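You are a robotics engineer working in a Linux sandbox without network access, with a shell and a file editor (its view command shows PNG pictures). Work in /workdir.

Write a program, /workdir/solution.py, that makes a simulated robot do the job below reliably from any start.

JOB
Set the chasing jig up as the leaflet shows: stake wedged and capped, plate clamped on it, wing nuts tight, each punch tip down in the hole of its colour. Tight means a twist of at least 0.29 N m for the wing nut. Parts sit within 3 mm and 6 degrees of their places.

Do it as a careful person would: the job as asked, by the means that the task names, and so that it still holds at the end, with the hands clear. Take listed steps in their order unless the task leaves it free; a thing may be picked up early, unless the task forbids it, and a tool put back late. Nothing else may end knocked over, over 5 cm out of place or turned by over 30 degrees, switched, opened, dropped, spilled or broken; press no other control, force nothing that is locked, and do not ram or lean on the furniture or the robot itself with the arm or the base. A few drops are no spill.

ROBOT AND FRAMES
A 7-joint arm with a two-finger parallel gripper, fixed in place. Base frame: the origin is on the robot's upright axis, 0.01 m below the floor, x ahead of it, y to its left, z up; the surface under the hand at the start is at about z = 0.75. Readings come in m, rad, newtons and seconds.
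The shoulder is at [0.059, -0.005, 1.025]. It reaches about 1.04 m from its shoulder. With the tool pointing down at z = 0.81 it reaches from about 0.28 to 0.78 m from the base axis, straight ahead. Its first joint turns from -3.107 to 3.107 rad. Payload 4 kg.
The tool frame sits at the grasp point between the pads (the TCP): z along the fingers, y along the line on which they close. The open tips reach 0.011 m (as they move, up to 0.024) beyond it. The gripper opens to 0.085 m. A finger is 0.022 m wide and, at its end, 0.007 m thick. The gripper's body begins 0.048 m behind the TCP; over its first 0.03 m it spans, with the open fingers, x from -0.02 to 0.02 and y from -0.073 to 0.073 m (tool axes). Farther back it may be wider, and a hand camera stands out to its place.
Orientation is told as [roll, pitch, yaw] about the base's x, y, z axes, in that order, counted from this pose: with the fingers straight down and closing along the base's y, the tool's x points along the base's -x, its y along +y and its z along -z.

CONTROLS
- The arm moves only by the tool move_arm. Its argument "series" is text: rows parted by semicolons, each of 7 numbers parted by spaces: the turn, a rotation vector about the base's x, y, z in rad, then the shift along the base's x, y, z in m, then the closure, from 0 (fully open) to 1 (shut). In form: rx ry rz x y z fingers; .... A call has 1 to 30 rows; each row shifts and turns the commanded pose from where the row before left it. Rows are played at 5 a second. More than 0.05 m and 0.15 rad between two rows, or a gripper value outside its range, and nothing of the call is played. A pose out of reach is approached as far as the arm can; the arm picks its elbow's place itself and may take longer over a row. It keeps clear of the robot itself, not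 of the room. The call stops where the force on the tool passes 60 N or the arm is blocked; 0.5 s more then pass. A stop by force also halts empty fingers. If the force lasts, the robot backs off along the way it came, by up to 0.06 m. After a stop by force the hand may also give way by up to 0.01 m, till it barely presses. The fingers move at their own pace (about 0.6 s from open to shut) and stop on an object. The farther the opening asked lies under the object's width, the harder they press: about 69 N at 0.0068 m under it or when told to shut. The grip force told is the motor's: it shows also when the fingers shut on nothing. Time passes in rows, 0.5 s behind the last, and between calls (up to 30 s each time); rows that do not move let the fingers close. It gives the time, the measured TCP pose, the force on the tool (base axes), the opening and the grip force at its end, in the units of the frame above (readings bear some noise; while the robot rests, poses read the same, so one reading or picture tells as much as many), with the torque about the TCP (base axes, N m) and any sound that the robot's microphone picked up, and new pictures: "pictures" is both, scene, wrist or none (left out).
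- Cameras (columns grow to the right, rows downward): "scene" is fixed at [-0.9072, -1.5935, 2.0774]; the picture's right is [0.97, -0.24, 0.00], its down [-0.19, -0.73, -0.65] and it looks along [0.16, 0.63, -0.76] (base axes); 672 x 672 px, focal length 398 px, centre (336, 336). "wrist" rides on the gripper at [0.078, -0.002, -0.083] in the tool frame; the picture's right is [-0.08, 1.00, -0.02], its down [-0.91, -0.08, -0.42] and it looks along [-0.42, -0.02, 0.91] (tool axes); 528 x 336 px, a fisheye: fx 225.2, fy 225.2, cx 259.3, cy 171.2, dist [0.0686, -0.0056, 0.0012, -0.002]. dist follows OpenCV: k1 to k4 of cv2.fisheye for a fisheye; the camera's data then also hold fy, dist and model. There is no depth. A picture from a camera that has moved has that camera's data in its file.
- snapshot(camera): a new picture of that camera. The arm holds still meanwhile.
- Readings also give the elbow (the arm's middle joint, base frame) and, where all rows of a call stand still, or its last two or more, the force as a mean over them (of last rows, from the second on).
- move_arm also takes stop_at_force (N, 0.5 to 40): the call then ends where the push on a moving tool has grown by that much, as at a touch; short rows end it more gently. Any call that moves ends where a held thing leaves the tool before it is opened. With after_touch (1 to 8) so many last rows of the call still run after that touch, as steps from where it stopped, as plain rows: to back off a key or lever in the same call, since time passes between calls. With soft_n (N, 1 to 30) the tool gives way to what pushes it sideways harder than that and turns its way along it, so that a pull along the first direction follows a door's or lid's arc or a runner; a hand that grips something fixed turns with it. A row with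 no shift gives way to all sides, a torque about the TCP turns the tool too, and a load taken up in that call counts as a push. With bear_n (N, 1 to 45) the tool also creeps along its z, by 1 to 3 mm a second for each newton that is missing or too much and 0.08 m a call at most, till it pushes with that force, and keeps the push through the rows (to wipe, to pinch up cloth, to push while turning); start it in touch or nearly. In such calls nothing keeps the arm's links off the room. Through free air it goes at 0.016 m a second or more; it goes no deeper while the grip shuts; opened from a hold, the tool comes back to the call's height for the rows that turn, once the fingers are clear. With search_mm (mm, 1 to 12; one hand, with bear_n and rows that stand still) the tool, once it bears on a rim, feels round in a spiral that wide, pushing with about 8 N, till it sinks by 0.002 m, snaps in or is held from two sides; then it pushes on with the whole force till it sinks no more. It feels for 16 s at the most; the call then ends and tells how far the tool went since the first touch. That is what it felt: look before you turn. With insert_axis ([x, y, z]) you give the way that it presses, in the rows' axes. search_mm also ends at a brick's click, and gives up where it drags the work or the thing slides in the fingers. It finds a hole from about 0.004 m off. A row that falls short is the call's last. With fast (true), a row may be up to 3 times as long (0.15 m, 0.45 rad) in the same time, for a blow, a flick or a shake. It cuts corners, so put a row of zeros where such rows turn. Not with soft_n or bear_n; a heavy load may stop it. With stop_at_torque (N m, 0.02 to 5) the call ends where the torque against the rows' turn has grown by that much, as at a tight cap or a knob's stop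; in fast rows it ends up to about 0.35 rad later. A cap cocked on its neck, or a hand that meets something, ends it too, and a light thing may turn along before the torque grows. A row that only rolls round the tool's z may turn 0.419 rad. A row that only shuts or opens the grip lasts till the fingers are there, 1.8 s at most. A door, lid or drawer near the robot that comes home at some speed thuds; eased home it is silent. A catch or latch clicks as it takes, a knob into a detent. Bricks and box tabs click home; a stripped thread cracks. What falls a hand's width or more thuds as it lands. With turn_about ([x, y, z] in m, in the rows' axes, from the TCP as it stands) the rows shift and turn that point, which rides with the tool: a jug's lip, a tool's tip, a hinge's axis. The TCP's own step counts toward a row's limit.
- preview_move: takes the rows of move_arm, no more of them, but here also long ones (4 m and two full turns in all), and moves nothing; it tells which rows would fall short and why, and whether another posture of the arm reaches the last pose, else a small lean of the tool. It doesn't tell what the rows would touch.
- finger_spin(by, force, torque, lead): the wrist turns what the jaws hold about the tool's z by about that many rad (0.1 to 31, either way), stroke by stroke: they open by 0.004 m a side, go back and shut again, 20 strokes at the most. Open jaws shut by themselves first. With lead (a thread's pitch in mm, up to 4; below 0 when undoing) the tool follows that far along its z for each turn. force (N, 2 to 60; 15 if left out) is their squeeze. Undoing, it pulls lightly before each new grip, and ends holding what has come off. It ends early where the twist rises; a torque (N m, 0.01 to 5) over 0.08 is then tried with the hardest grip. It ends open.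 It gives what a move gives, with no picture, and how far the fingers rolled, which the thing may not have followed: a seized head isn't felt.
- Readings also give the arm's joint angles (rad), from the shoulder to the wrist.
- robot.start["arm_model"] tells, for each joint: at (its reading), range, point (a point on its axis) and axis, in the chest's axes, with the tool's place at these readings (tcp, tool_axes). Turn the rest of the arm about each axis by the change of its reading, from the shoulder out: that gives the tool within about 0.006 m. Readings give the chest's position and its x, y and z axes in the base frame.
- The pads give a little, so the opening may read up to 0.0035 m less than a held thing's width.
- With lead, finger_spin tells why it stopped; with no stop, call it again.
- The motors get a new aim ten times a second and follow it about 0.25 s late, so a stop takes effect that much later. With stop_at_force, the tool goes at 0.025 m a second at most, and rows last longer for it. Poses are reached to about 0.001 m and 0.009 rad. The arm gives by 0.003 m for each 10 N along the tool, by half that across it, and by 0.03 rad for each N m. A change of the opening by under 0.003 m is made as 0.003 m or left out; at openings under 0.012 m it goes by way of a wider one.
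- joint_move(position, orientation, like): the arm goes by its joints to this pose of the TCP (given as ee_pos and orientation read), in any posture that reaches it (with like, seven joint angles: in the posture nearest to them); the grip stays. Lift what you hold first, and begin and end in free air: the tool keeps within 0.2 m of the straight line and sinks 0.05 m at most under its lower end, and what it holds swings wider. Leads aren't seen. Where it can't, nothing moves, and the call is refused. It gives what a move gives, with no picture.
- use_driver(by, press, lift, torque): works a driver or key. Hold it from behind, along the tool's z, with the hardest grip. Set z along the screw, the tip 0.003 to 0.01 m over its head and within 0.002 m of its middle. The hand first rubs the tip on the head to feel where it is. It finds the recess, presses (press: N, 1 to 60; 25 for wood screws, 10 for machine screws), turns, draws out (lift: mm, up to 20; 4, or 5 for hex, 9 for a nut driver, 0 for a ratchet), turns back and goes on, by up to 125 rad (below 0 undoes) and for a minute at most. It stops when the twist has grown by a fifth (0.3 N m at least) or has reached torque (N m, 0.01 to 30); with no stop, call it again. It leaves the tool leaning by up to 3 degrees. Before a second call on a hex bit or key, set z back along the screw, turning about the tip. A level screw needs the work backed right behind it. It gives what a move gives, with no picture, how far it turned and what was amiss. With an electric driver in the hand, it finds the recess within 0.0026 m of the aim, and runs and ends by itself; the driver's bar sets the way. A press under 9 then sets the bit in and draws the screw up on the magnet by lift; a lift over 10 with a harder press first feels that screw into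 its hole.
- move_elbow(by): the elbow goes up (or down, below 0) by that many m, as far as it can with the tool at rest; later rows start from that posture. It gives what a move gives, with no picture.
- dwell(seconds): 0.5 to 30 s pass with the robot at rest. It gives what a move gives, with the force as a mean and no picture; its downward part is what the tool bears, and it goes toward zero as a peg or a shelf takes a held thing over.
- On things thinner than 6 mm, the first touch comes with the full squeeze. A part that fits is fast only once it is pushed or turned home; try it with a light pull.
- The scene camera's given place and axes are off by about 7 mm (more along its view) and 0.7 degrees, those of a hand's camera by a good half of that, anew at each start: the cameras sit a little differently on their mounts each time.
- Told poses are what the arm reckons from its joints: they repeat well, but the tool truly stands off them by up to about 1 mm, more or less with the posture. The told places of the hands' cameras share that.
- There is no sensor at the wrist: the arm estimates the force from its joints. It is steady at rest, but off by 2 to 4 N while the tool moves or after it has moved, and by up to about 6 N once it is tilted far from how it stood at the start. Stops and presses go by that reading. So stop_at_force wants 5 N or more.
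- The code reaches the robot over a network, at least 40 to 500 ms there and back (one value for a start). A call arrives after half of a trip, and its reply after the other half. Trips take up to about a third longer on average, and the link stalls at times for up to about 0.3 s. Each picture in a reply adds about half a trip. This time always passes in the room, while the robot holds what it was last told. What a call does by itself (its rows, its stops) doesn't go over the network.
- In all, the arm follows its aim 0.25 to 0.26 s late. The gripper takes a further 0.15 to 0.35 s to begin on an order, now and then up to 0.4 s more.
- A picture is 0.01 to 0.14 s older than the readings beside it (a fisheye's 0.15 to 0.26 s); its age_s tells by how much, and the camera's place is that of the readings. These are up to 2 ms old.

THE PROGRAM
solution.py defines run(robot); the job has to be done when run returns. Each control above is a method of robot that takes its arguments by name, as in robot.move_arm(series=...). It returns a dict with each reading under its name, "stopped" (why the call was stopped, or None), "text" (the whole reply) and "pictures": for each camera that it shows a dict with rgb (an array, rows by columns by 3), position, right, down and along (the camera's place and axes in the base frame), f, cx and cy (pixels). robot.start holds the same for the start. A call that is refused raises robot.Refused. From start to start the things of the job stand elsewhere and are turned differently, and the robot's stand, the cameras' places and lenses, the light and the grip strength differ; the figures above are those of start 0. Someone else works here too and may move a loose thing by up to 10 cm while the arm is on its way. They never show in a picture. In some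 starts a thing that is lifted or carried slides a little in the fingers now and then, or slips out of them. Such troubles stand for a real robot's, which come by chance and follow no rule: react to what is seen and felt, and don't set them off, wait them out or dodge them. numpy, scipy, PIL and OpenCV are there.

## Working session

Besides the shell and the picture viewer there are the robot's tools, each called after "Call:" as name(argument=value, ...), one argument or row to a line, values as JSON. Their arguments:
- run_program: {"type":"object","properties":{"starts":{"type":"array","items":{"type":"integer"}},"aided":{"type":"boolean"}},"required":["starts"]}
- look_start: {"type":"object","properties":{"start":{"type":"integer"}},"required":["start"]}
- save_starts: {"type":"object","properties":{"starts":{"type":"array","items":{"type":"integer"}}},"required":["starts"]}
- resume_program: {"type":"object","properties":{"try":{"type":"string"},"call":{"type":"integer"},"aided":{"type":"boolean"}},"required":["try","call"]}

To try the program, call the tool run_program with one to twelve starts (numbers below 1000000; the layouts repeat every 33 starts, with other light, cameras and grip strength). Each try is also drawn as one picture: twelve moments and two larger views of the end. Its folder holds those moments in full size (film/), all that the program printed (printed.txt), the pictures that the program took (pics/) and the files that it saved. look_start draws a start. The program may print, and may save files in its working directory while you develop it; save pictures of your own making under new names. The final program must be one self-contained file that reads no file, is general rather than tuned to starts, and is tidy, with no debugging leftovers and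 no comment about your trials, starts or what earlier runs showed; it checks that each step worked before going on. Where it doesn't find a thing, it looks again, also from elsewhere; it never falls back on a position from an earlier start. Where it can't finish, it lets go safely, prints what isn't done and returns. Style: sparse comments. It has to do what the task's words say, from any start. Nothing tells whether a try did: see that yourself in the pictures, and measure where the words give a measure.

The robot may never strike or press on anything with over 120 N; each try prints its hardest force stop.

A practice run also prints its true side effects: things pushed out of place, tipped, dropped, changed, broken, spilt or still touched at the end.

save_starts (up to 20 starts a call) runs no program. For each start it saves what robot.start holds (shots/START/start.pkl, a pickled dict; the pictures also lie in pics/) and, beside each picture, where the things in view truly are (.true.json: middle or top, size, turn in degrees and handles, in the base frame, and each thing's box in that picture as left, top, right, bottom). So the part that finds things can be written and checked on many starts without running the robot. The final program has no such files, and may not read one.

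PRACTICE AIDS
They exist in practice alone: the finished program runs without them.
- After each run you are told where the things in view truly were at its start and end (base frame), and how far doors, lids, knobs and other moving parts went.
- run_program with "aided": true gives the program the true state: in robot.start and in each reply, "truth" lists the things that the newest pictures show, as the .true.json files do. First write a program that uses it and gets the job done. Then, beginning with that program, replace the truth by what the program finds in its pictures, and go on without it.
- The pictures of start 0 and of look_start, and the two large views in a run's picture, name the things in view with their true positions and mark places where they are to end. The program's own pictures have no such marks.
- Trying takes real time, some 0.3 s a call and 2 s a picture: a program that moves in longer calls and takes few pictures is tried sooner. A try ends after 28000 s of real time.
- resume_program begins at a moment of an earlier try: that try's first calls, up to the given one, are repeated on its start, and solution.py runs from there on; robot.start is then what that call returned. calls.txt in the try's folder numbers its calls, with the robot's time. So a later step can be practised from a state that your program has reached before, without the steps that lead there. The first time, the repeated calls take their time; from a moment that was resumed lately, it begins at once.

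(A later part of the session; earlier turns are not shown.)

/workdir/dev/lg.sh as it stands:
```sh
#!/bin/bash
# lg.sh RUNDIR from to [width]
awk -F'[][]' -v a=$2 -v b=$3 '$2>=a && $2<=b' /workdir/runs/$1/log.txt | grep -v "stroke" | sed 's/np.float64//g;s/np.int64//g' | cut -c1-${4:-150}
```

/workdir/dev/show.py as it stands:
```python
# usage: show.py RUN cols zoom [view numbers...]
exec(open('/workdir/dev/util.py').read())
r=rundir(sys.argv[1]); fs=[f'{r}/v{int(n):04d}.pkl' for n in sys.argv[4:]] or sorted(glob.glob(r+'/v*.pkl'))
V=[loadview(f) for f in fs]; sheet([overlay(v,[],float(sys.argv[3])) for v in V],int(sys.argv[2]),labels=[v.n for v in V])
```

```bash
cd /workdir && cat src/h_look.py src/i_handle.py
```

```text
# ---------------------------------------------------------------- getting about and looking

SURVEY = [(-0.1, 0.15), (0, 0.38), (0.22, 0.36), (0.2, 0.1), (0.2, -0.15), (0.24, -0.38), (0, -0.42), (-0.1, -0.2)]
CALIBRATION = [(50, 0), (90, 25), (130, 0), (180, -22), (230, 0), (270, 25), (310, 0)]
TUCKED = (0.1, 0, 1.45, 0, 1.5)
# Slanting views: how many, the height to aim at, the axis to look across, and the turns to tell apart.
SLANTS = {STAKE: (2, 18, ORIGIN, range(0, 180, 15)), WEDGE: (1, 9, EX, (0, 180)),
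          NUT: (1, 10, EY, ()), PUNCH: (0, 77, ORIGIN, ())}


def lookalikes(thing):
    """The poses that look much like a thing's own from above."""
    kind, T = thing.kind, thing.T
    if upright(T):
        return [turned(T, EZ * turn * DEG, thing.middle) for turn in SLANTS[kind][3]]
    spot = flat(np.r_[thing.middle[:2], thing.floor], bearing(T[:3, 2]))
    return [spot @ rest for rest, _ in kind.rests[1:]]


class Scout:
    """Moves the hand over the bench and keeps the knowledge of it up to date."""

    def __init__(self, robot):
        self.arm, self.bench, self.held, self.shunned, self.leniency = Arm(robot), None, None, [], 0.0
        self.camera = inv(self.arm.tool) @ self.arm.view().camera()

    def eye_pose(self, R, point, distance):
        """The tool pose with these axes from which the camera sees a point clear of the fingers, and the ray."""
        ray = R @ self.camera[:3, :3] @ rot(EX * 12 * DEG)[:, 2]
        return pose(point - distance * ray - R @ self.camera[:3, 3], R), ray

    def look_from_high(self, R, point, distance):
        T = self.eye_pose(R, point, distance)[0]
        if np.isfinite(strain(T)):
            self.arm.swing(posture(T), T)
        return self.arm.look()

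    def find_jig(self):
        """Finds the jig, and from views all round it the size of things and the camera's true place."""
        arm, view = self.arm, self.arm.view()
        JIG.resize(1)
        top = (norm(chroma(view.rgb) - view.table_colour()) < 0.1) & (view.clear > 0)
        spots = view.on_level(np.argwhere(top)[:, ::-1], 0.745)
        ahead = bearing(np.unique(np.round(spots[norm(spots[:, :2]) < 0.85] / 0.03), axis=0).sum(axis=0))
        for swing, yaw in itertools.product((0, 0.35, -0.35, 0.7, -0.7), (180, 130)):
            toward = ahead + swing
            view = self.look_from_high(hand(toward + yaw * DEG, -10 * DEG), heading(toward) * 0.48 + EZ * 0.78, 0.36)
            fits = [Fit(JIG.shape, [view], sized_pose, guess, [0.02, 0.02, 0.003, 0.1, 0.1], (8, 6, 4, 3))
                    for guess in jig_guesses(view, 0.745)]
            fit = max(fits, key=lambda fit: fit.quality, default=None)
            if fit and fit.quality > 0.65:
                break
        else:
            raise Trouble("the jig was not found")
        centre = apply(sized_pose(fit.x), [0, -0.03, 0.08])
        self.views = [view] + [self.look_from_high(hand(bearing(centre) + yaw * DEG, pitch * DEG), centre,
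                                                   0.28 if pitch else 0.24) for yaw, pitch in CALIBRATION]
        fit = Fit(JIG.shape, self.views, sized_pose, np.r_[fit.x, np.zeros(6)],
                  [0.01, 0.01, 0.02, 0.05, 0.05] + [0.004] * 3 + [0.007] * 3, (10, 8, 6, 4, 3, 2, 2), calibrate=True)
        if fit.quality < 0.7:
            raise Trouble("the views of the jig do not agree")
        arm.optics.mount = fit.x[5:]
        arm.optics.green = np.median([view.table_colour() for view in self.views], axis=0)
        self.camera = inv(view.tool) @ view.camera()
        for kind in KINDS:
            kind.resize(fit.x[4])
        self.bench = Bench(flat(fit.x[:3], fit.x[3]), self.views)

    def terrain(self, thing=None):
        return Terrain(self.bench, self.bench.others(thing), body_points(self.camera[:3, 3]))

    def dislike(self, T):
        """A cost for poses like those where something went wrong."""
        return sum(1.5 for bad in self.shunned if norm((T - bad)[:3, 3]) < 0.08 and np.trace(T[:3, :3].T @ bad[:3, :3]) > 2.8)

    def route(self, T, later, terrain):
        """The lowest way across for the hand and its load: a pose above the present one, postures, and a pose above T."""
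        def too_near(stops):
            for a, b in zip(stops, stops[1:]):
                for q in np.linspace(a, b, int(norm((b - a) * [0.8, 0.7, 0.4, 0.5, 0.3, 0.3, 0.15]) / 0.02) + 2):
                    yield terrain.depth(apply(tool_at(q), points), 1) > -0.02

        arm, points = self.arm, np.vstack([finger_points(round(self.arm.gap / MM)), terrain.body])
        if self.held:
            points = np.vstack([points, apply(self.held.hold, self.held.thing.kind.hull)])
        heights = np.arange(min(arm.aim[2, 3], T[2, 3], self.bench.z + 0.36), self.bench.z + 0.45, 0.02)
        for inward, height in itertools.product((0, 0.4, 1), heights):
            A, B = above(arm.aim, height), above(T, height)
            a, b = posture_like(A, arm.joints), posture(B, T, *later)
            tucked = [q + inward * (np.r_[q[0], TUCKED, q[6]] - q) for q in (a, b)]
            stops = [a, *(tucked if inward else level_way(a, b) if self.held else ()), b]
            if not any(too_near(stops)):
                break
        # A hand that already stands too near something may leave by the highest way.
        return A, None if any(itertools.dropwhile(bool, too_near(stops))) else stops[1:], B

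    def travel(self, T, *later):
        """Up, across and down to T, in a posture that suits the later poses too."""
        arm = self.arm
        A, stops, B = self.route(T, later, self.terrain(self.held and self.held.thing))
        across = stops and arm.line(A) and all(map(arm.swing, stops[:-1])) and arm.swing(stops[-1], B)
        if not (across and (B is T or arm.line(T, 0.022))):
            log('no way', bool(stops), arm.reply['stopped'])  #D
            self.shunned.append(T)
            raise Trouble("the way was not free")

    def look_at(self, point, distances, ray_cost, thing=None):
        """Takes a picture of a point from the handiest place."""
        terrain, sight, options = self.terrain(), self.terrain(thing), []
        for yaw, pitch, (rank, distance) in itertools.product(ALL_ROUND, np.arange(-50, 51, 10) * DEG, enumerate(distances)):
            T, ray = self.eye_pose(hand(yaw, pitch), point, distance)
            line = point - np.outer(np.arange(0.02, 0.16, 0.008), ray)
            blocked = 3 * (sight.depth(line, 0) > 0) + (sight.depth(line, 1) > 0) + 0.4 * (sight.depth(line, 2) > 0)
            turn = abs(wrist_turn(T) - self.arm.joints[6])
            cost = ray_cost(ray) + 0.5 * rank + 0.15 * turn + self.dislike(T) + (blocked if thing else 0)
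            options.append((cost, [(shifted(T, -0.015 * EZ), self.arm.gap, 0.5), (T, self.arm.gap, 1)], T))
        _, T = terrain.cheapest(options)
        if T is None:
            raise Trouble("there is no place to look from")
        self.travel(T)
        return self.arm.look()

    def look_down(self, point, distances=(0.2, 0.25, 0.3), thing=None):
        return self.look_at(point, distances, lambda ray: 8 * (1 + ray[2]), thing)

    def look_aslant(self, thing, earlier=()):
        def cost(ray):
            seen_before = any(unit(ray[:2]) @ unit((thing.middle - view.eye)[:2]) > 0.85 for view in earlier)
            return 8 * (ray[2] + 0.6) ** 2 + 4 * seen_before + 2 * (ray @ thing.T[:3, :3] @ crosswise) ** 2

        _, height, crosswise, _ = SLANTS[thing.kind]
        return self.look_at(apply(thing.T, EZ * height * thing.kind.mm), (0.17, 0.21, 0.26), cost, thing)

    def survey(self):
        """Looks over the whole table and lists the loose things."""
        bench, views = self.bench, []
        self.arm.jaws(OPEN)
        for x, y in SURVEY:
            with contextlib.suppress(Trouble):
                views.append(self.look_down(apply(bench.jig, [x, y, 0]), (0.33, 0.29, 0.4, 0.46)))
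                bench.chart(self.views + views)
        self.shunned += [view.tool for view in views]
        self.views = views
        bench.take_stock(views, 0.52 - self.leniency)
        log('stock', [(t.kind.name, t.hole if t.kind is PUNCH else round(t.score, 2)) for t in bench.loose])  #D

    def look_close(self, thing):
        """Finds a thing from close above its place, and gives the view."""
        for _ in range(3):
            view = self.look_down(thing.middle, (0.24, 0.28) if thing.kind is PLATE else (0.18, 0.22, 0.27), thing)
            found = self.bench.sightings(thing, [view], thing.middle, 0.04, 0.72 - 1.5 * self.leniency)
            if not found:
                raise Gone(thing)
            off, thing.T = norm(found[0].middle - thing.middle), found[0].T
            if off < 0.015:
                break
        self.bench.chart([view], afresh=False)
        return view

    def inspect(self, thing):
        """Finds a loose thing's exact pose; what the view from above leaves open, slanting ones tell."""
        kind, keep = thing.kind, unhidden(self.bench.others(thing))
        if kind is PUNCH and upright(thing.T):
            return self.inspect_punch(thing, keep)
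        views = [self.look_close(thing)]
        if kind in SLANTS and lookalikes(thing):
            for _ in range(SLANTS[kind][0]):
                views.append(self.look_aslant(thing, views[1:]))
            thing.T = refined(kind, lookalikes(thing), views, keep)[1].T
            log('  slant', describe(thing), terr(thing))  #D

    def inspect_punch(self, punch, keep):
        view = self.look_aslant(punch)
        score, seen = refined(PUNCH, [punch.T], [view], keep)
        log('punch', round(score, 2), self.bench.likeness(punch, [view]).round(2), terr(seen))  #D
        punch.T = seen.T
        if score < 0.55 or self.bench.likeness(punch, [view])[punch.hole] < ALIKE:
            self.survey()
            raise Trouble("the punch is not where it was")

    def find_again(self, thing):
        """Looks for a thing round the place where it last was, and then over the whole table."""
        centre, views, tried = np.r_[thing.middle[:2], self.bench.z], [], []
        self.arm.jaws(OPEN)
        for x, y in [(0, 0), *circle(0.045, n=3)]:
            with contextlib.suppress(Trouble):
                views.append(self.look_down(centre + [x, y, 0], (0.27, 0.32, 0.38)))
            for seen in self.bench.sightings(thing, views, centre, 0.16, 0.62 - self.leniency)[:4]:
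                if all(norm(seen.middle - spot) > 0.02 for spot in tried):
                    thing.T = seen.T
                    tried.append(seen.middle)
                    with contextlib.suppress(Trouble):
                        return self.look_close(thing)
        self.survey()


# ---------------------------------------------------------------- taking and putting

# Tilts from which a thing that is let go on the table settles on its foot, with their costs.
TILTS = {NUT: [(15 * DEG, 0.8), (24 * DEG, 2)], DOG: [(45 * DEG, 1)]}
SLID = 0.28


def lean(T):
    return np.arccos(np.clip(-T[2, 2], -1, 1))


def way_in(T, height):
    """The poses by which the hand comes down to T; fingers that lie one above the other end along themselves."""
    back = shifted(T, -T[:3, 2] * (0.025 if abs(T[2, 1]) > 0.1 else 0))
    return [raised(back, back[2, 3] + height), back, T]


def spun(T, turns):
    return [T @ flat(ORIGIN, turn) for turn in turns]


class Handler(Scout):
    """Takes loose things, and puts them down or into their places."""

    def room_round(self, thing, level):
        """For each cell, how far it is from the table's edge and from anything else that stands above a level."""
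        bench = self.bench
        free = np.maximum(bench.clutter, bench.relief(bench.others(thing))) <= level + 2 * MM
        return ndimage.distance_transform_edt(free & (bench.table > 0)) * CELL

    def free_spots(self, thing):
        """A few clear places on the table, in easy reach and not far from a thing."""
        bench = self.bench
        room = self.room_round(thing, bench.z) - thing.kind.radius
        cost = (120 * np.maximum(0.13 - room, 0) ** 2 + 1.2 * norm(bench.grid - thing.middle) + 99 * (room < 0.015)
                + 16 * np.maximum(abs(norm(bench.grid[..., :2]) - 0.56) - 0.08, 0))
        return [(cost[i, j], bench.grid[i, j]) for i, j in peaks(-cost, 41, -50)[:5]]

    def best_move(self, terrain, grasps, targets, way, limit=np.inf):
        """The cost, and the grasp and target, of the easiest move; `targets(grasp)` gives costs and poses."""
        def taking(grasp):
            stations = [(T, grasp.opening, weight) for T, weight in zip(way_in(grasp.tool, 0.05)[::-1], (1, 0.1, 0.3))]
            return terrain.cheapest([(grasp.cost + self.dislike(grasp.tool), stations, None)], limit + 1)[0]

        def putting(grasp, cost, target):
            T = target @ inv(grasp.hold)
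            cost += lean(T) + 8 * max(0, lean(T) - 55 * DEG) + self.dislike(T) + 0.25 * abs(wrist_turn(T) - wrist_turn(grasp.tool))
            return cost, [(T, grasp.width + 0.01, 1), (shifted(T, -0.06 * way), grasp.width, 0.3)], (grasp, target)

        best = None
        for grasp in sorted(grasps, key=lambda grasp: grasp.cost):
            cost = taking(grasp) if grasp.cost < limit else limit
            if cost < limit:
                limit, move = terrain.cheapest([putting(grasp, cost + extra, T) for extra, T in targets(grasp)], limit)
                best = move or best
        return limit, best

    def plan(self, thing, goals, way):
        """A grasp and where to take the thing: to one of its goals, or first to where it can be taken better."""
        def on_table(R):
            return [(cost, resting(kind, rot(EZ * yaw) @ R, spot), heading(bearing(spot)))
                    for cost, spot in spots for yaw in ALL_ROUND[::2]]

        def righted(grasp):
            axis = unit(np.cross(grasp.hold[2, :3], -EZ))
            return [(cost + extra + 0.7 * norm(ahead @ T[:3, :3] - like_goal) * (len(goals) == 1), T)
                    for tilt, extra in [(0, 0)] + TILTS.get(kind, []) for cost, T, ahead in on_table(rot(axis * tilt))]

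        def crosswise(grasp):
            axis = unit(thing.T[:3, 2] - 0.01 * grasp.tool[:3, 2])
            level = rot(unit(np.cross(axis, EZ)) * max(0, -np.arcsin(axis[2]))) @ thing.T[:3, :3]
            return [(cost + 3 * abs(ahead @ T[:3, 2]), T) for cost, T, ahead in on_table(level)]

        terrain, kind = self.terrain(thing), thing.kind
        cost, move = self.best_move(terrain, grasps(thing, True), lambda _: [(0, goal) for goal in goals], way)
        log('plan', kind.name, round(cost, 2))  #D
        if cost < 5 + 4 * thing.moves:
            return *move, True
        spots, final, like_goal = self.free_spots(thing), True, heading(bearing(goals[0][:3, 3])) @ goals[0][:3, :3]
        detours = [(righted, 1.5)] * (kind is not PUNCH) + [(crosswise, 6 + 4 * thing.moves)] * (not upright(thing.T))
        for targets, price in detours:
            total, detour = self.best_move(terrain, grasps(thing, False), targets, -EZ, cost - price)
            if detour:
                cost, move, final = total, detour, False
                log('  detour', targets.__name__, round(cost, 2))  #D
        return move and (*move, final)

    def drag(self, thing):
        """Draws a low thing out of a tight place under the tips of the shut fingers; a punch goes lengthwise."""
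        arm, terrain, room = self.arm, self.terrain(thing), self.room_round(thing, thing.floor)
        top, leans, options = thing.middle + EZ * (thing.middle[2] - thing.floor), np.array([0, -12, 12, -27, 27]) * DEG, []
        starts = [(pose(top - R @ [aside, 0, tip_reach(0)], R), aside) for aside in (0, -0.007, 0.007)
                  for R in itertools.starmap(hand, itertools.product(ALL_ROUND, leans, leans[:3]))]
        starts = [(T, 3 * lean(T) + 150 * abs(aside) + self.dislike(T)) for T, aside in starts if terrain.cost(T, 0) < np.inf]
        for way, length in itertools.product(ANY, (0.06, 0.11, 0.16)):
            widths = self.bench.at(room, np.linspace(top, top + way * length, 16))
            rolls = thing.kind is PUNCH and abs(way @ thing.T[:3, 2]) < 0.96
            if widths.min() > min(widths[0] - CELL, thing.kind.radius) and not rolls:
                cost = 40 * max(0, 0.1 - widths[-1]) + 10 * abs(norm((top + way * length)[:2]) - 0.56) + 8 * length
                options += [(cost + extra, [(shifted(T, way * length * t), 0, 0.5) for t in (0, 1, 0.5)], (T, way * length))
                            for T, extra in starts]
        _, move = terrain.cheapest(options)
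        if not move or top[2] - thing.floor > 0.055:
            raise Trouble(f"the {thing.kind.name} can't be taken where it lies")
        T, shift = move
        arm.jaws(0)
        self.travel(shifted(T, EZ * 0.02), T)
        self.shunned.append(T)
        left = arm.press(T, -EZ, 5, 0.008)
        if left < 0.008:
            arm.play([arm.aim] * 8 + between(arm.aim, shifted(arm.aim, shift), 0.004), bear_n=9, insert_axis=[0, 0, -1])
        log('dragged', thing.kind.name, round(left / MM, 1), (shift / MM).round(), 'lean', round(lean(T) / DEG), arm.force)  #D
        arm.move(EZ * 0.03)
        self.find_again(thing)

    def take(self, thing, grasp):
        arm, kind, keep = self.arm, thing.kind, unhidden(self.bench.others(thing))
        arm.jaws(min(arm.gap, grasp.opening))
        self.travel(way_in(grasp.tool, 0.04)[0], grasp.tool)
        arm.jaws(grasp.opening)
        score, seen = refined(kind, [thing.T], [arm.look()], keep)
        log('hover', kind.name, round(score, 2), ((seen.middle - thing.middle) / MM).round(1), terr(seen))  #D
        if score < 0.4 or norm(seen.middle - thing.middle) > 0.005:
            self.shunned.append(grasp.tool)
            raise Trouble("the punch has moved") if kind is PUNCH else Gone(thing)
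        shift = (seen.middle - thing.middle) * [0.6, 0.6, 0]
        thing.T, path = shifted(thing.T, shift), way_in(shifted(grasp.tool, shift), 0.04)
        if not (arm.play(path[1:], stop_at_force=9) and self.pinch(thing, grasp._replace(tool=path[-1]))):
            self.shunned.append(grasp.tool)
            arm.play(way_in(arm.aim, 0.04)[1::-1])
            raise Trouble(f"the {kind.name} was not gripped")
        if kind not in (PLATE, PUNCH):
            held, view = self.held, arm.look()
            hold = self.held.hold  #D
            held.hold = held.first_hold = self.seen_hold(view, held.hold, (0.7, 0.4, 0.05, 0.1, 0.1, 1.5), (4, 3, 2))[1]
            held.shape = imprint(kind.shape, view.tool @ held.hold, view, keep)
            self.held.ref = (_calls[0], hold)  #D
            log('ref', ((self.held.hold - hold)[:3, 3] / MM).round(1), terr(Thing(kind, arm.tool @ self.held.hold)))  #D
        arm.move(EZ * (0.055 if kind is PUNCH else 0.015), 0.008)
        if overreach(arm.aim) and (arm.aim - arm.tool)[2, 3] > 0.004:
            # At full stretch the shoulder lifts a load only once it is drawn in.
            arm.move(EZ * 0.01 - heading(bearing(thing.middle)) * 0.07, 0.005, stop_at_force=12)
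        self.check_grip()

    def pinch(self, thing, grasp):
        """Shuts the fingers on a thing, feeling for the table first where they must reach right down to it."""
        arm = self.arm
        arm.settle(grasp.tool)
        lowest = apply(grasp.tool, finger_points(round(grasp.width / MM)))[:, 2].min()
        if thing.kind is NUT and lowest < thing.floor + 1.5 * MM:
            arm.jaws(grasp.width + 0.008)
            arm.move(-EZ * 0.006, 0.001, stop_at_force=5)
            log('touch', round((arm.tool - grasp.tool)[2, 3] / MM, 1), arm.force)  #D
        hold = inv(arm.tool) @ grasp.tool @ grasp.hold
        arm.jaws(grasp.width - (0.005 if thing.kind is CAP else 0.012))
        log('gripped', thing.kind.name, round((arm.gap - grasp.width) / MM, 1), arm.reply['grip_force'], 'lean', round(lean(arm.tool) / DEG))  #D
        if -0.0036 < arm.gap - grasp.width < (0.008 if thing.kind is PLATE else 0.0038):
            self.held = Held(thing, hold, min(arm.gap, grasp.width), arm.tool)
        else:
            arm.jaws(max(grasp.opening, arm.gap + 0.008))
        return self.held

    def check_grip(self):
        arm, held = self.arm, self.held
        if "left the tool" in (arm.reply["stopped"] or "") or arm.gap < max(held.width - 0.004, 0.0005):
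            raise Trouble(f"the {held.thing.kind.name} slipped")

    def seen_hold(self, view, guess, spread, reaches):
        """Merit and result of fitting the held thing; the spread is in mm and degrees across, along the grip and up."""
        def place(x):
            return shifted(turned(view.tool @ guess, axes @ x[3:], pads), axes @ x[:3])

        pads = apply(view.tool, EZ * (tip_reach(view.gap) - 0.005))
        axes = rot(EZ * (bearing(view.tool[:3, 1]) - np.pi / 2))
        shape, keep = self.held.shape, unhidden(self.bench.others(self.held.thing))
        fit = Fit(shape, [view], place, np.zeros(6), np.multiply(spread, [MM] * 3 + [DEG] * 3), reaches, keep)
        return fit.quality + agreement(shape, fit.T, [view], keep)[0], inv(view.tool) @ fit.T

    def reseat(self, view, proof=SLID):
        """Sees where the held thing has slid to, if that fits the view better than its first hold by so much."""
        self.check_grip()
        held, kind = self.held, self.held.thing.kind
        held.hold = held.first_hold
        keep_case(self, view)  #D
        still = self.seen_hold(view, held.hold, (0.5,) * 6, (3, 2))[0]
        sags, tilts = range(0, 19 if kind in (STAKE, PUNCH) else 10, 3), (0, -7, 7) if kind is PUNCH else (0,)
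        sagged = [shifted(turned(held.hold, EY * tilt * DEG, EZ * 0.015), -view.tool[2, :3] * sag * MM)
                  for sag in sags for tilt in tilts]
        merit, hold = max((self.seen_hold(view, guess, (1, 0.3, 3, 0.3, 4, 0.3), (8, 6, 4, 3, 2)) for guess in sagged),
                          key=lambda pair: pair[0])
        log('reseat', held.thing.kind.name, round(still, 2), round(merit, 2), (view.tool[:3, :3] @ apply(hold - held.hold, held.thing.kind.middle) / MM).round(1), (rotvec(hold @ inv(held.hold)) / DEG).round(1), terr(Thing(held.thing.kind, view.tool @ held.hold)), 'gap', round((view.gap - held.width) / MM, 1))  #D
        if merit > still + proof:
            held.hold = hold
            log('   SLID', terr(Thing(held.thing.kind, view.tool @ held.hold)))  #D
        held.thing.T = view.tool @ held.hold
        draw(view, [held.thing])  #D

    def carry(self, *targets):
        """Takes the held thing to the first of some poses."""
        self.travel(*map(self.held.tool_for, targets))

    def put_back(self):
        """Returns whatever is still in the fingers to where it was taken."""
        arm, held = self.arm, self.held
        arm.play([arm.aim] * 3)
        if arm.gap < OPEN * (1 - arm.closure) + (0.0015 if arm.closure < 1 else 0.0005):
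            held.thing.T, self.held = arm.tool @ held.hold, None
            log('DROPPED', held.thing.kind.name, 'at', held.thing.middle - self.bench.z * EZ, 'from', held.origin[:2, 3])  #D
            raise Gone(held.thing)
        if held.thing.kind is PUNCH and upright(held.origin):
            self.insert(held.origin, -EZ, 45 * PUNCH.mm)
        else:
            self.travel(shifted(held.taken_at, EZ * 0.04), held.taken_at)
            arm.press(held.taken_at, -EZ, 6, 0)
        self.let_go()
        held.thing.T = held.origin

    def let_go(self):
        arm, thing = self.arm, self.held.thing
        thing.T, self.held = arm.tool @ self.held.hold, None
        arm.jaws(arm.gap + 0.011)
        hover, back, _ = way_in(arm.aim, 0.04)
        arm.line(back, 0.005)
        arm.line(hover, 0.015)

    def set_down(self, target):
        self.carry(shifted(target, EZ * 0.02), target)
        self.reseat(self.arm.look())
        self.arm.press(self.held.tool_for(target), -EZ, 6, 0.003)
        self.held.thing.moves += 1
        log('set down', round((self.arm.tool - self.held.tool_for(target))[2, 3] / MM, 1))  #D
        self.let_go()

    def jig_shift(self, view, point):
        """By how much the jig near a point seems shifted from where the arm now stands."""
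        hidden = unhidden(self.bench.others(self.bench.placed[0]))
        fit = Fit(JIG.shape, [view], lambda x: shifted(self.bench.jig, x), np.zeros(3), np.array([0.5, 0.5, 0.1]) * MM, (4, 3, 2),
                  lambda points, eye: (norm(points - point) < 0.1) & hidden(points, eye))
        log('jig shift', (fit.x / MM).round(1), round(fit.quality, 2))  #D
        return fit.x

    def insert(self, goal, way, depth):
        """Feeds the held thing along a way to its goal; it enters its seat a depth before that."""
        arm, held = self.arm, self.held
        # A thing that has sagged in the fingers comes home early.
        slack = 0.003 if held.thing.kind is WEDGE else 0.45 * depth
        self.carry(shifted(goal, -way * (depth + max(slack, 0.015))), goal)
        for proof in (SLID, 0, np.inf):
            view = arm.look()
            self.reseat(view, proof)
            home = held.tool_for(shifted(goal, self.jig_shift(view, goal[:3, 3] - way * depth)))
            arm.line(shifted(home, -way * (depth + 0.004)), 0.01)
            arm.settle(shifted(home, -way * (depth + 0.003)))
            left = arm.press(home, way, 8, 0.002)
            log('pressed', round(left / MM, 1), ((arm.tool - home)[:3, 3] / MM).round(1), arm.force)  #D
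            self.check_grip()
            if left > min(slack, 0.003):
                arm.play([arm.aim] * 2, bear_n=10, search_mm=3, insert_axis=way.tolist())
                left = arm.press(home, way, 10, 0.002)
                log('searched', round(left / MM, 1), ((arm.tool - home)[:3, 3] / MM).round(1), arm.force)  #D
                self.check_grip()
            if left < slack:
                return
            arm.move(-way * (depth - left + 0.01), 0.004)
        raise Trouble(f"the {held.thing.kind.name} did not go in")
```

```bash
cd /workdir && cat src/j_job.py src/f_bench.py
```

```text
# ---------------------------------------------------------------- the job

STAKE_SEAT, WEDGE_SEAT, CAP_SEAT, PLATE_SEAT, PUNCH_SEAT = 32, -19, 96, 112.5, BOARD_TOP
DOG_TOP, HUB = POST_TOP + 9.8, 14.8
# The twist to aim at and the least to accept, in N m; both allow for the error of the torque reading.
TWIST, TIGHT = 0.6, 0.45
TRIES = 10


class Job(Handler):
    def seat(self, x, y, z, frame=np.eye(4)):
        return self.bench.jig @ frame @ pose(np.array([x, y, z]) * JIG.mm)

    def nearest(self, things, kind, T):
        things = [thing for thing in things if thing.kind is kind]
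        if not things:
            self.survey()
            raise Trouble(f"no {kind.name} was found")
        return min(things, key=lambda thing: norm(thing.middle - T[:3, 3]))

    def fetch(self, thing, goals, way=-EZ):
        """Takes a thing in a grasp that suits one of the goals, and gives that goal."""
        for _ in range(4):
            self.inspect(thing)
            move = self.plan(thing, goals, way)
            if not move:
                self.drag(thing)
                continue
            grasp, target, final = move
            self.take(thing, grasp)
            if final:
                return target
            self.set_down(target)
        raise Trouble(f"the {thing.kind.name} could not be taken the right way")

    def confirm(self, thing, goal):
        """Checks that a thing sits in its place, with further looks if the first leaves doubt."""
        bench, view = self.bench, self.arm.look()
        for _ in range(3):
            score, seen = refined(thing.kind, [goal], [view], unhidden(bench.others(thing)))
            log('confirm', thing.kind.name, round(score, 2), ((seen.T - goal)[:3, 3] / MM).round(1), terr(Thing(thing.kind, goal)))  #D
            draw(view, [Thing(thing.kind, goal)])  #D
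            if score > 0.45 and norm((seen.T - goal)[:3, 3]) < 0.003:
                thing.T = goal
                return bench.file(thing, bench.placed)
            self.shunned.append(view.tool)
            view = self.look_at(apply(goal, thing.kind.middle), (0.19, 0.24), lambda ray: 8 * (ray[2] + 0.75) ** 2, thing)
        raise Trouble(f"the {thing.kind.name} is not in its place")

    def fit_part(self, kind, goals, depth):
        self.fit_thing(self.nearest(self.bench.loose, kind, goals[0]), goals, depth)

    def fit_thing(self, thing, goals, depth):
        goal = self.fetch(thing, goals)
        self.insert(goal, -EZ, depth * JIG.mm)
        self.let_go()
        self.confirm(thing, goal)

    def push(self, thing, options, past, force):
        """Pushes a thing with the side of the shut fingers; an option is a cost, the point to end at, and the way."""
        arm, moves = self.arm, []
        for (cost, end, way), yaw, tilt in itertools.product(options, (0, np.pi), np.arange(-10, 41, 10) * DEG):
            R = rot(EZ * bearing(way)) @ rot(-EY * tilt) @ hand(yaw)
            T = pose(end - R @ [0.011 * np.sign(R[:, 0] @ way), 0, tip_reach(0)], R)
            cost += abs(tilt - (10 * DEG if thing.kind is WEDGE else 0)) * 3 + self.dislike(T)
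            moves.append((cost, [(shifted(T, way * by), 0, 1) for by in (0.004, -0.026)], (T, way)))
        _, move = self.terrain(thing).cheapest(moves)
        if not move:
            raise Trouble(f"there is no room to push the {thing.kind.name}")
        T, way = move
        arm.jaws(0)
        self.travel(shifted(T, -way * 0.026), T)
        arm.settle(shifted(T, -way * 0.025))
        left = arm.press(T, way, force, past, 0.002)
        log('pushed', thing.kind.name, round(left / MM, 1), arm.force, 'lean', round(lean(T) / DEG))  #D
        arm.move(-way * 0.015)
        arm.move(EZ * 0.04)
        arm.jaws(0.06)
        return left

    def stake(self):
        self.fit_part(STAKE, spun(self.seat(0, 0, STAKE_SEAT), (0, np.pi)), BLOCK_TOP - STAKE_SEAT)

    def feed_wedge(self):
        goal, way = self.seat(-34, 0, SLOT_FLOOR + 1), self.bench.jig[:3, 0]
        wedge = self.nearest(self.bench.loose, WEDGE, goal)
        self.fetch(wedge, [goal], way)
        self.insert(goal, unit(way - 0.035 * EZ), 66 * JIG.mm)
        self.let_go()
        self.bench.file(wedge, self.bench.placed)

    def drive_wedge(self):
        goal = self.seat(WEDGE_SEAT, 0, SLOT_FLOOR)
        wedge = self.nearest(self.bench.placed, WEDGE, goal)
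        if abs(self.push(wedge, [(0, apply(goal, np.array([-60.5, 0, 9]) * JIG.mm), goal[:3, 0])], 0.012, 9)) > 0.0045:
            raise Trouble("the wedge did not go home")
        self.confirm(wedge, goal)

    def cap(self):
        self.fit_part(CAP, spun(self.seat(0, 0, CAP_SEAT), ALL_ROUND), 9)

    def lay_plate(self):
        goals = spun(self.seat(0, 0, PLATE_SEAT), ALL_ROUND)
        plate = self.nearest(self.bench.loose, PLATE, goals[0])
        goal = self.fetch(plate, goals)
        self.carry(shifted(goal, EZ * 0.05), goal)
        keep_case(self, self.arm.look())  #D
        log('plate', terr(Thing(PLATE, self.arm.tool @ self.held.hold)), self.arm.gap, self.arm.tool[:3, 2])  #D
        self.check_grip()
        left = self.arm.press(self.held.tool_for(goal), -EZ, 6, 0.0)
        log('plate down', round(left / MM, 1), self.arm.force)  #D
        if left > 0.012:
            raise Trouble("the plate did not come down on the cap")
        self.let_go()
        self.bench.file(plate, self.bench.placed)

    def centre_plate(self):
        bench, goal = self.bench, self.seat(0, 0, PLATE_SEAT)
        plate = self.nearest(bench.placed, PLATE, goal)
        for tolerance in np.array([1.2, 1.4, 1.6, 2, 2.4]) * MM:
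            self.arm.jaws(OPEN)
            view = self.look_down(goal[:3, 3], (0.22, 0.26))
            score, seen = refined(PLATE, [shifted(goal, by) for by in (ORIGIN, *lifted(circle(0.006, n=6), 0))],
                                  [view], unhidden(bench.others(plate)))
            off, plate.T = (seen.T - goal)[:3, 3], seen.T
            log('plate at', round(score, 2), (off / MM).round(1), terr(seen))  #D
            if score < 0.5:
                break
            if norm(off) < tolerance:
                return
            nudges = [(20 * (1 + unit(off) @ way), goal[:3, 3] + (EZ * 11 - way * 79.2) * JIG.mm, way) for way in ANY]
            self.push(plate, nudges, 0, 8)
        raise Trouble("the plate is not centred")

    def dog(self, post):
        self.fit_part(DOG, [self.seat(STUD, 0, POST_TOP, post)], STUD_TOP - POST_TOP)

    def nut_on_stud(self, nut, view, post):
        """Sees how a nut on its stud is turned, and gives its height above the dog."""
        seat, keep = self.seat(STUD, 0, DOG_TOP, post), unhidden(self.bench.others(nut))
        poses = [Fit(NUT.shape, [view], lambda x: seat @ flat(x[:3], x[3]), [0, 0, height, yaw],
                     [0.0002, 0.0002, 0.004, 0.2], (6, 4, 3, 2), keep).T
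                 for height in (0, 0.004, 0.008) for yaw in ALL_ROUND[:12]]
        score, T = max(((agreement(NUT.shape, T, [view], keep)[0], T) for T in poses), key=lambda pair: pair[0])
        log('on stud', round(score, 2), ((T - seat)[:3, 3] / MM).round(1), terr(Thing(NUT, T)))  #D
        draw(view, [Thing(NUT, T)])  #D
        if score < 0.35:
            raise Trouble("the wing nut is not seen on its stud")
        nut.T = T
        return (T - seat)[2, 3]

    def start_nut(self, post):
        goals = spun(self.seat(STUD, 0, STUD_TOP - 4, post), ALL_ROUND)
        nut = self.nearest(self.bench.loose, NUT, goals[0])
        self.fetch(nut, goals)
        self.insert(min(goals, key=lambda T: abs(posture(self.held.tool_for(T))[6] - 1.5)), -EZ, 4 * JIG.mm)
        self.arm.twist(-np.pi, bear_n=4, stop_at_torque=0.5)
        self.let_go()
        self.nut_on_stud(nut, self.arm.look(), post)
        self.bench.file(nut, self.bench.placed)

    def tighten_nut(self, post):
        """Turns a nut by its hub in half turns; once it bites, the pads' edges drive the wings."""
        arm, wide = self.arm, 39 * NUT.mm + 0.012
        spot = self.seat(STUD, 0, DOG_TOP + 3, post)[:3, 3] + EZ * tip_reach(HUB * NUT.mm)
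        nut = self.nearest(self.bench.placed, NUT, pose(spot))
        first = (yaw_of(nut.T) - bearing(spot)) % np.pi
        T = pose(spot, hand(bearing(spot) + np.pi / 2 + first))
        arm.jaws(wide)
        self.travel(shifted(T, EZ * 0.03), T)
        self.nut_on_stud(nut, arm.look(), post)
        idle = [arm.torque]
        if abs(nut.T[:3, 0] @ T[:3, 0]) > 0.2 or not arm.line(T, stop_at_force=9):
            raise Trouble("the fingers did not get round the wing nut")
        for stroke in [first] + [np.pi] * 20:
            arm.settle(pose(spot, hand(bearing(-arm.tool[:3, 0]))))
            idle.append(arm.torque)
            arm.jaws(0.004)
            free = arm.twist(-stroke, stop_at_torque=0.4)
            log('stroke', round(stroke, 1), free, round(arm.torque - np.mean(idle), 2), round(arm.gap / MM, 1), arm.joints[[0, 6]])  #D
            if not free or arm.torque > np.mean(idle) + 0.35:
                break
            arm.jaws(wide)
            arm.twist(np.pi)
        twists = [0, 0]
        while min(twists[-2:]) < TWIST and len(twists) < 26:
            arm.twist(-3 * DEG)
            twists.append(arm.torque - np.mean(idle))
        log('twists', np.round(twists, 2))  #D
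        borne = arm.torque
        arm.jaws(wide)
        borne -= arm.torque
        log('borne', round(borne, 2))  #D
        arm.move(EZ * 0.03)
        if self.nut_on_stud(nut, arm.look(), post) > 0.004 or borne < TIGHT:
            raise Trouble("the wing nut is not tight")
        print(f"Wing nut tightened with {borne:.2f} N m.")

    def punch(self, hole):
        goals = spun(self.seat(*HOLES[hole], PUNCH_SEAT), ALL_ROUND)
        punch = self.nearest([thing for thing in self.bench.loose if thing.hole == hole], PUNCH, goals[0])
        self.fit_thing(punch, goals, RACK_TOP - PUNCH_SEAT)

    def review(self):
        goal = self.seat(0, 0, PLATE_SEAT)
        self.arm.jaws(OPEN)
        self.look_down(goal[:3, 3], (0.26, 0.3, 0.22))
        self.confirm(self.nearest(self.bench.placed, PLATE, goal), goal)

    def steps(self):
        steps = [("find the jig", self.find_jig), ("find the parts", self.survey), ("set the stake", self.stake),
                 ("feed the wedge", self.feed_wedge), ("drive the wedge", self.drive_wedge), ("cap the stake", self.cap),
                 ("lay the plate", self.lay_plate), ("centre the plate", self.centre_plate)]
        steps += [(f"set dog {i}", functools.partial(self.dog, post)) for i, post in enumerate(POSTS, 1)]
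        for i, post in enumerate(POSTS, 1):
            steps += [(f"start wing nut {i}", functools.partial(self.start_nut, post)),
                      (f"tighten wing nut {i}", functools.partial(self.tighten_nut, post))]
        steps += [(f"rack punch {i + 1}", functools.partial(self.punch, i)) for i in range(len(HOLES))]
        return steps + [("check the clamped plate", self.review)]

    def attempt(self, step):
        """Does a step, and after a trouble puts things straight and does it again."""
        trouble, self.shunned = None, []
        for failures in range(TRIES):
            self.leniency = 0.02 * failures
            try:
                if self.held:
                    self.put_back()
                if isinstance(trouble, Gone):
                    self.find_again(trouble.thing)
                if self.bench and failures in (3, 6):
                    self.survey()
                return step()
            except Trouble as error:
                trouble = error
                log('TROUBLE', error)  #D
        raise trouble

    def withdraw(self):
        """Sets down whatever is held, and lifts the hand clear."""
        arm = self.arm
        if self.held:
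            with contextlib.suppress(Trouble):
                self.put_back()
        if self.held:
            arm.move(-EZ * (arm.tool[2, 3] - self.bench.z), stop_at_force=6)
            self.let_go()
        if self.bench:
            arm.line(above(arm.aim, self.bench.z + 0.28))


def run(robot):
    robot = Spy(robot)  #D
    job = Job(robot)
    steps = job.steps()
    steps = dev_begin(job, steps)  #D
    try:
        while steps:
            dev_step(job, steps)  #D
            job.attempt(steps[0][1])
            del steps[0]
        print("The chasing jig is set up.")
    except Exception as trouble:
        log(traceback.format_exc(-2))  #D
        print(f"Stopped because {trouble}. Not done: {', '.join(name for name, _ in steps)}.")
    job.withdraw()
    dev_end(job)  #D


# ---------------------------------------------------------------- the bench

WALL, EASEL, ALIKE = 1.0, 0.34, 0.6
SLOTS = (-64.5, -21.5, 21.5, 64.5)


def opened(mask, radius):
    return cv2.morphologyEx(mask.astype(np.uint8), cv2.MORPH_OPEN, disc(int(radius / CELL))) > 0


def colour_at(points, views, keep):
    """The chroma of the more strongly coloured of the looks that the views had at some points."""
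    colours = []
    for view in views:
        uv = view.project(points)
        seen = keep(points, view.eye) & (sample(view.clear, uv) > 0.99)
        if seen.mean() > 0.5:
            colours.append(np.median(chroma(sample(view.rgb, uv[seen])), axis=0) - view.optics.green)
    return np.median(sorted(colours, key=norm)[len(colours) // 2:], axis=0) if colours else np.zeros(2)


def band_colour(punch, views, keep):
    points = apply(punch.T, np.outer([68, 71, 74], EZ) * PUNCH.mm)
    return colour_at(points, [view for view in views if abs(unit(view.eye - points[2]) @ punch.T[:3, 2]) < 0.92], keep)


def rating(thing, views, keep):
    """From about 0.7 up, the views show the thing there."""
    support, contrast, colour = agreement(thing.kind.shape, thing.T, views, keep)
    if thing.kind is PUNCH:
        band = norm(band_colour(thing, views, keep))
        return support + np.clip(band - 0.35, -0.3, 0.3) * (band > 0 or not upright(thing.T))
    warmth = colour[0] - colour[1]
    off_colour = {STAKE: warmth - 0.25, DOG: warmth - 0.2, CAP: 0.4 - warmth}.get(thing.kind, 0)
    return support + contrast / 2 - np.clip(3 * off_colour, 0, 0.6)


def refined(kind, poses, views, keep):
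    """The rating of the thing that fits best near one of some guessed poses, and that thing."""
    things = [Thing(kind, settle(kind, T, views, keep)) for T in poses]
    return max(((rating(thing, views, keep), thing) for thing in things), key=lambda pair: pair[0])


def has_room(thing, others):
    """Whether a thing could be there without sharing its place with another."""
    points = apply(thing.T, thing.kind.shape.points * 0.8 + thing.kind.middle * 0.2)
    return not any(other.kind.shape.contains(apply(inv(other.T), points)).mean() > 0.03 for other in others)


class Bench:
    """What is known of the table: the jig with the parts on it, loose things, and the heights of all else."""

    def __init__(self, jig, views):
        self.jig, self.z = jig, jig[2, 3]
        self.grid = level_grid(jig[:3, 3], 0.85, CELL)
        self.placed, self.loose = [Thing(JIG, jig)], []
        rings = [apply(jig, lifted(circle(10.5, x, y, 8), RACK_TOP) * JIG.mm) for x, y in HOLES]
        self.ring_colours = unit(np.array([colour_at(ring, views, unhidden(self.placed)) for ring in rings]))
        self.chart(views)

    def others(self, thing=None):
        return [other for other in self.placed + self.loose if other is not thing]

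    def file(self, thing, among):
        """Lists a thing among the placed or the loose ones."""
        for things in (self.placed, self.loose):
            things[:] = [other for other in things if other is not thing]
        among.append(thing)

    def cells(self, points):
        return (points[..., :2] - self.grid[0, 0, :2]) / CELL

    def at(self, image, points):
        i, j = np.clip(np.round(self.cells(points)).astype(int), 0, len(image) - 1).T
        return image[i, j]

    def chart(self, views, afresh=True):
        """Maps the table top. Beyond it stands a wall, what is broad slopes like the leaflet, and the rest is low."""
        odd, weight = top_view(views, self.grid, solids_of(self.others()), lambda view, uv: sample(view.oddness, uv)[..., None])
        covered = cv2.dilate(self.relief(self.others()), disc(4)) > self.z
        odd = self.odd = np.fmin(np.select([covered, weight > 0.004], [0, odd[..., 0]], np.nan), np.nan if afresh else self.odd)
        plain = opened(odd < 1.1, 0.016) | covered
        labels, _ = ndimage.label(plain | (norm(self.grid - apply(self.jig, EX * 0.1)) < 0.34))
        top = np.argwhere(plain & (labels == self.at(labels, self.jig[:3, 3])))
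        corners = cv2.boxPoints(cv2.minAreaRect(top.astype(np.float32)))
        self.table, aisle = np.zeros((2, *odd.shape), np.uint8)
        fill(self.table, corners, 1)
        fill(aisle, np.vstack([corners, corners - self.jig[:2, 0] / CELL]), 1)
        odd = np.where(self.table, odd, 0)
        beyond = (ndimage.distance_transform_edt(aisle == 0) * CELL > 0.07) & (norm(self.grid[..., :2]) > 0.6)
        broad, low = opened(~opened(odd < 1.1, 0.008), 0.05), opened(odd > 2.5, 0.012)
        self.bulky = opened(low, 0.02) | broad | beyond
        self.clutter = np.float32(self.z + np.select([beyond, broad, low], [WALL, self.ramp(broad), 0.05]))

    def ramp(self, area):
        """Heights that rise from the front edge of an area behind the jig, more steeply than the leaflet does."""
        back, side, _ = np.moveaxis(apply(inv(self.jig), self.grid), 2, 0)
        lanes, area = ((side - side.min()) / 0.01).astype(int), area & (back > 0.17)
        front = np.ones(lanes.max() + 1)
        np.minimum.at(front, lanes[area], back[area])
        depth = back - ndimage.minimum_filter(front, 13)[lanes]
        return np.where(depth < 0, 0.1, np.minimum(0.006 + 2 * depth, EASEL))

    def relief(self, things):
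        heights = np.zeros(self.grid.shape[:2], np.float32)
        for solid in sorted(solids_of(things), key=lambda solid: solid[:, 2].max()):
            fill(heights, self.cells(solid), solid[:, 2].max())
        return heights

    def likeness(self, punch, views):
        """How like the colour of each hole's ring a punch's band is, from -1 to 1; zeros where no band shows."""
        colour = band_colour(punch, views, unhidden(self.others(punch)))
        return self.ring_colours @ unit(colour) * (norm(colour) > 0.45)

    def match_punches(self, views):
        """Shares the free holes out among the loose punches, and counts those that got one."""
        punches = [thing for thing in self.loose if thing.kind is PUNCH]
        free = [all(thing.hole != hole for thing in self.placed) for hole in range(len(HOLES))]
        rows = [self.likeness(punch, best_views(views, punch.middle, 8)) * free for punch in punches]
        table = np.reshape(rows, (-1, len(HOLES)))
        holes = {i: hole for i, hole in zip(*linear_sum_assignment(-table.clip(0))) if table[i, hole] > ALIKE}
        for i, punch in enumerate(punches):
            punch.hole = holes.get(i)
        return len(holes)

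    def find(self, kind, views, centre, half, area, count, known):
        """Ratings and things of a kind that may lie in an area near a point; what is mostly hidden counts for little."""
        keep = unhidden(known)
        for T in guesses(kind, views, centre, half, known, functools.partial(self.at, area), count):
            near = best_views(views, apply(T, kind.middle))
            score, thing = refined(kind, [T], near, keep)
            shown = max((keep(apply(thing.T, kind.hull), view.eye).mean() for view in near), default=0)
            yield score - 2 * max(0, 0.55 - shown), thing

    def sightings(self, thing, views, centre, reach, least):
        """Where a thing may be, on any level patch near a point, the likeliest first."""
        known, found = self.others(thing), []
        relief, near = np.maximum(self.relief(known), self.z), norm(self.grid[..., :2] - centre[:2]) < reach
        for z in np.unique(relief[near]):
            if (opened(relief == z, 0.014) & near).any():
                found += [(score + 0.2 * (z > self.z + MM and thing.kind is not PUNCH), seen) for score, seen in
                          self.find(thing.kind, views, np.r_[centre[:2], z], reach, (relief == z) & near, 3, known)]
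        found = sorted((pair for pair in found if pair[0] > least and has_room(pair[1], known)), key=lambda pair: -pair[0])
        for score, seen in found[:1]: log('sighted', thing.kind.name, reach, round(score, 2), describe(seen), round((seen.floor - self.z) / MM), terr(seen))  #D
        return [seen for _, seen in found]

    def take_stock(self, views, least):
        """Finds the things on the table, the large ones first; those last seen on top of others make up the number."""
        wanted = {kind: kind.count - sum(thing.kind is kind for thing in self.placed) for kind in KINDS}
        perched = [(least + 0.01, thing) for thing in self.loose if thing.floor > self.z + 0.015]
        self.loose, left = [], dict(wanted)
        for group in ((PLATE, STAND, KEEPER), (CAP, STAKE), (WEDGE, DOG, NUT), (PUNCH,)):
            self.chart(views)
            area = cv2.dilate(self.table, np.ones((121, 121))) if PLATE in group else self.table
            area = (area > 0) & (self.relief(self.others()) < self.z) & ~(self.bulky & (NUT in group or PUNCH in group))
            found = [pair for kind in group if left[kind] > 0
                     for pair in self.find(kind, views, self.jig[:3, 3], 0.7, area, left[kind] + 4, self.others())]
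            found += [(score, thing) for score, thing in perched if thing.kind in group]
            for score, thing in sorted(found, key=lambda pair: -pair[0]):
                if score > least and left[thing.kind] > 0 and has_room(thing, self.others()):
                    left[thing.kind] -= 1
                    self.loose.append(thing)
                    thing.score = score  #D
                    if thing.kind is STAND:
                        self.loose += [Thing(PUNCH, thing.T @ pose(np.array([x, 0, 6]) * STAND.mm)) for x in SLOTS]
            left[PUNCH] = wanted[PUNCH] - self.match_punches(views)
        self.chart(views)
```

```bash
cd /workdir && dev/lg.sh 061_start3011 0 140 170; python3 dev/show.py 61_3011 2 1.3 36 72 79 84
```

```text
[0] ===== 0 find the jig t 0.0 cpu 0
[16] jig [0.4396 0.1863 0.7334] 3.506589437500948 1.0409425725122363
[16] ===== 1 find the parts t 45.7 cpu 2
[32] stock [('keeper', (1.29)), ('plate', (1.28)), ('punch stand', (1.13)), ('punch', (3)), ('punch', (0)), ('punch', (1)), ('punch', (2)), ('cap', (1.41)), ('stake', (0.
[32] ===== 2 set the stake t 82.0 cpu 51
[36] sighted stake 0.04 0.74 rest 180/0 0 
[38] TROUBLE the stake is not where it was
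[44] sighted stake 0.16 0.63 rest 180/0 0 
[50] sighted stake 0.16 0.66 rest 180/0 0 
[52] sighted stake 0.16 0.7 rest 180/0 0 
[68] stock [('plate', (1.3)), ('keeper', (1.3)), ('punch stand', (1.09)), ('punch', (3)), ('punch', (0)), ('punch', (1)), ('punch', (2)), ('cap', (1.4)), ('stake', (0.9))
[72] sighted stake 0.04 0.7 rest 180/0 0 
[79]   slant rest 180/0 
[79] plan stake inf
[79]   detour crosswise 2.35
[84] hover stake 0.86 [ 1.1 -0.1  0. ] 
[86] TROUBLE the stake was not gripped
[89] TROUBLE the stake is not where it was
[92] sighted stake 0.16 0.91 rest 180/0 0 
[94] sighted stake 0.04 0.7 rest 180/0 0 
[111] stock [('keeper', (1.27)), ('plate', (1.27)), ('punch stand', (1.09)), ('punch', (3)), ('punch', (0)), ('punch', (1)), ('punch', (2)), ('cap', (1.4)), ('stake', (0.
[114] TROUBLE the stake is not where it was
[116] sighted stake 0.16 0.76 rest 180/0 0 
[118] sighted stake 0.04 0.72 rest 180/0 0 
[120] sighted stake 0.04 0.71 rest 180/0 0 
[129]   slant rest 180/0 
[129] plan stake inf
[129]   detour crosswise 2.92
[133] hover stake 0.67 [-1.1  0.5  0. ] 
[135] TROUBLE the stake was not gripped
[137] sighted stake 0.04 0.64 rest 180/0 0 
```

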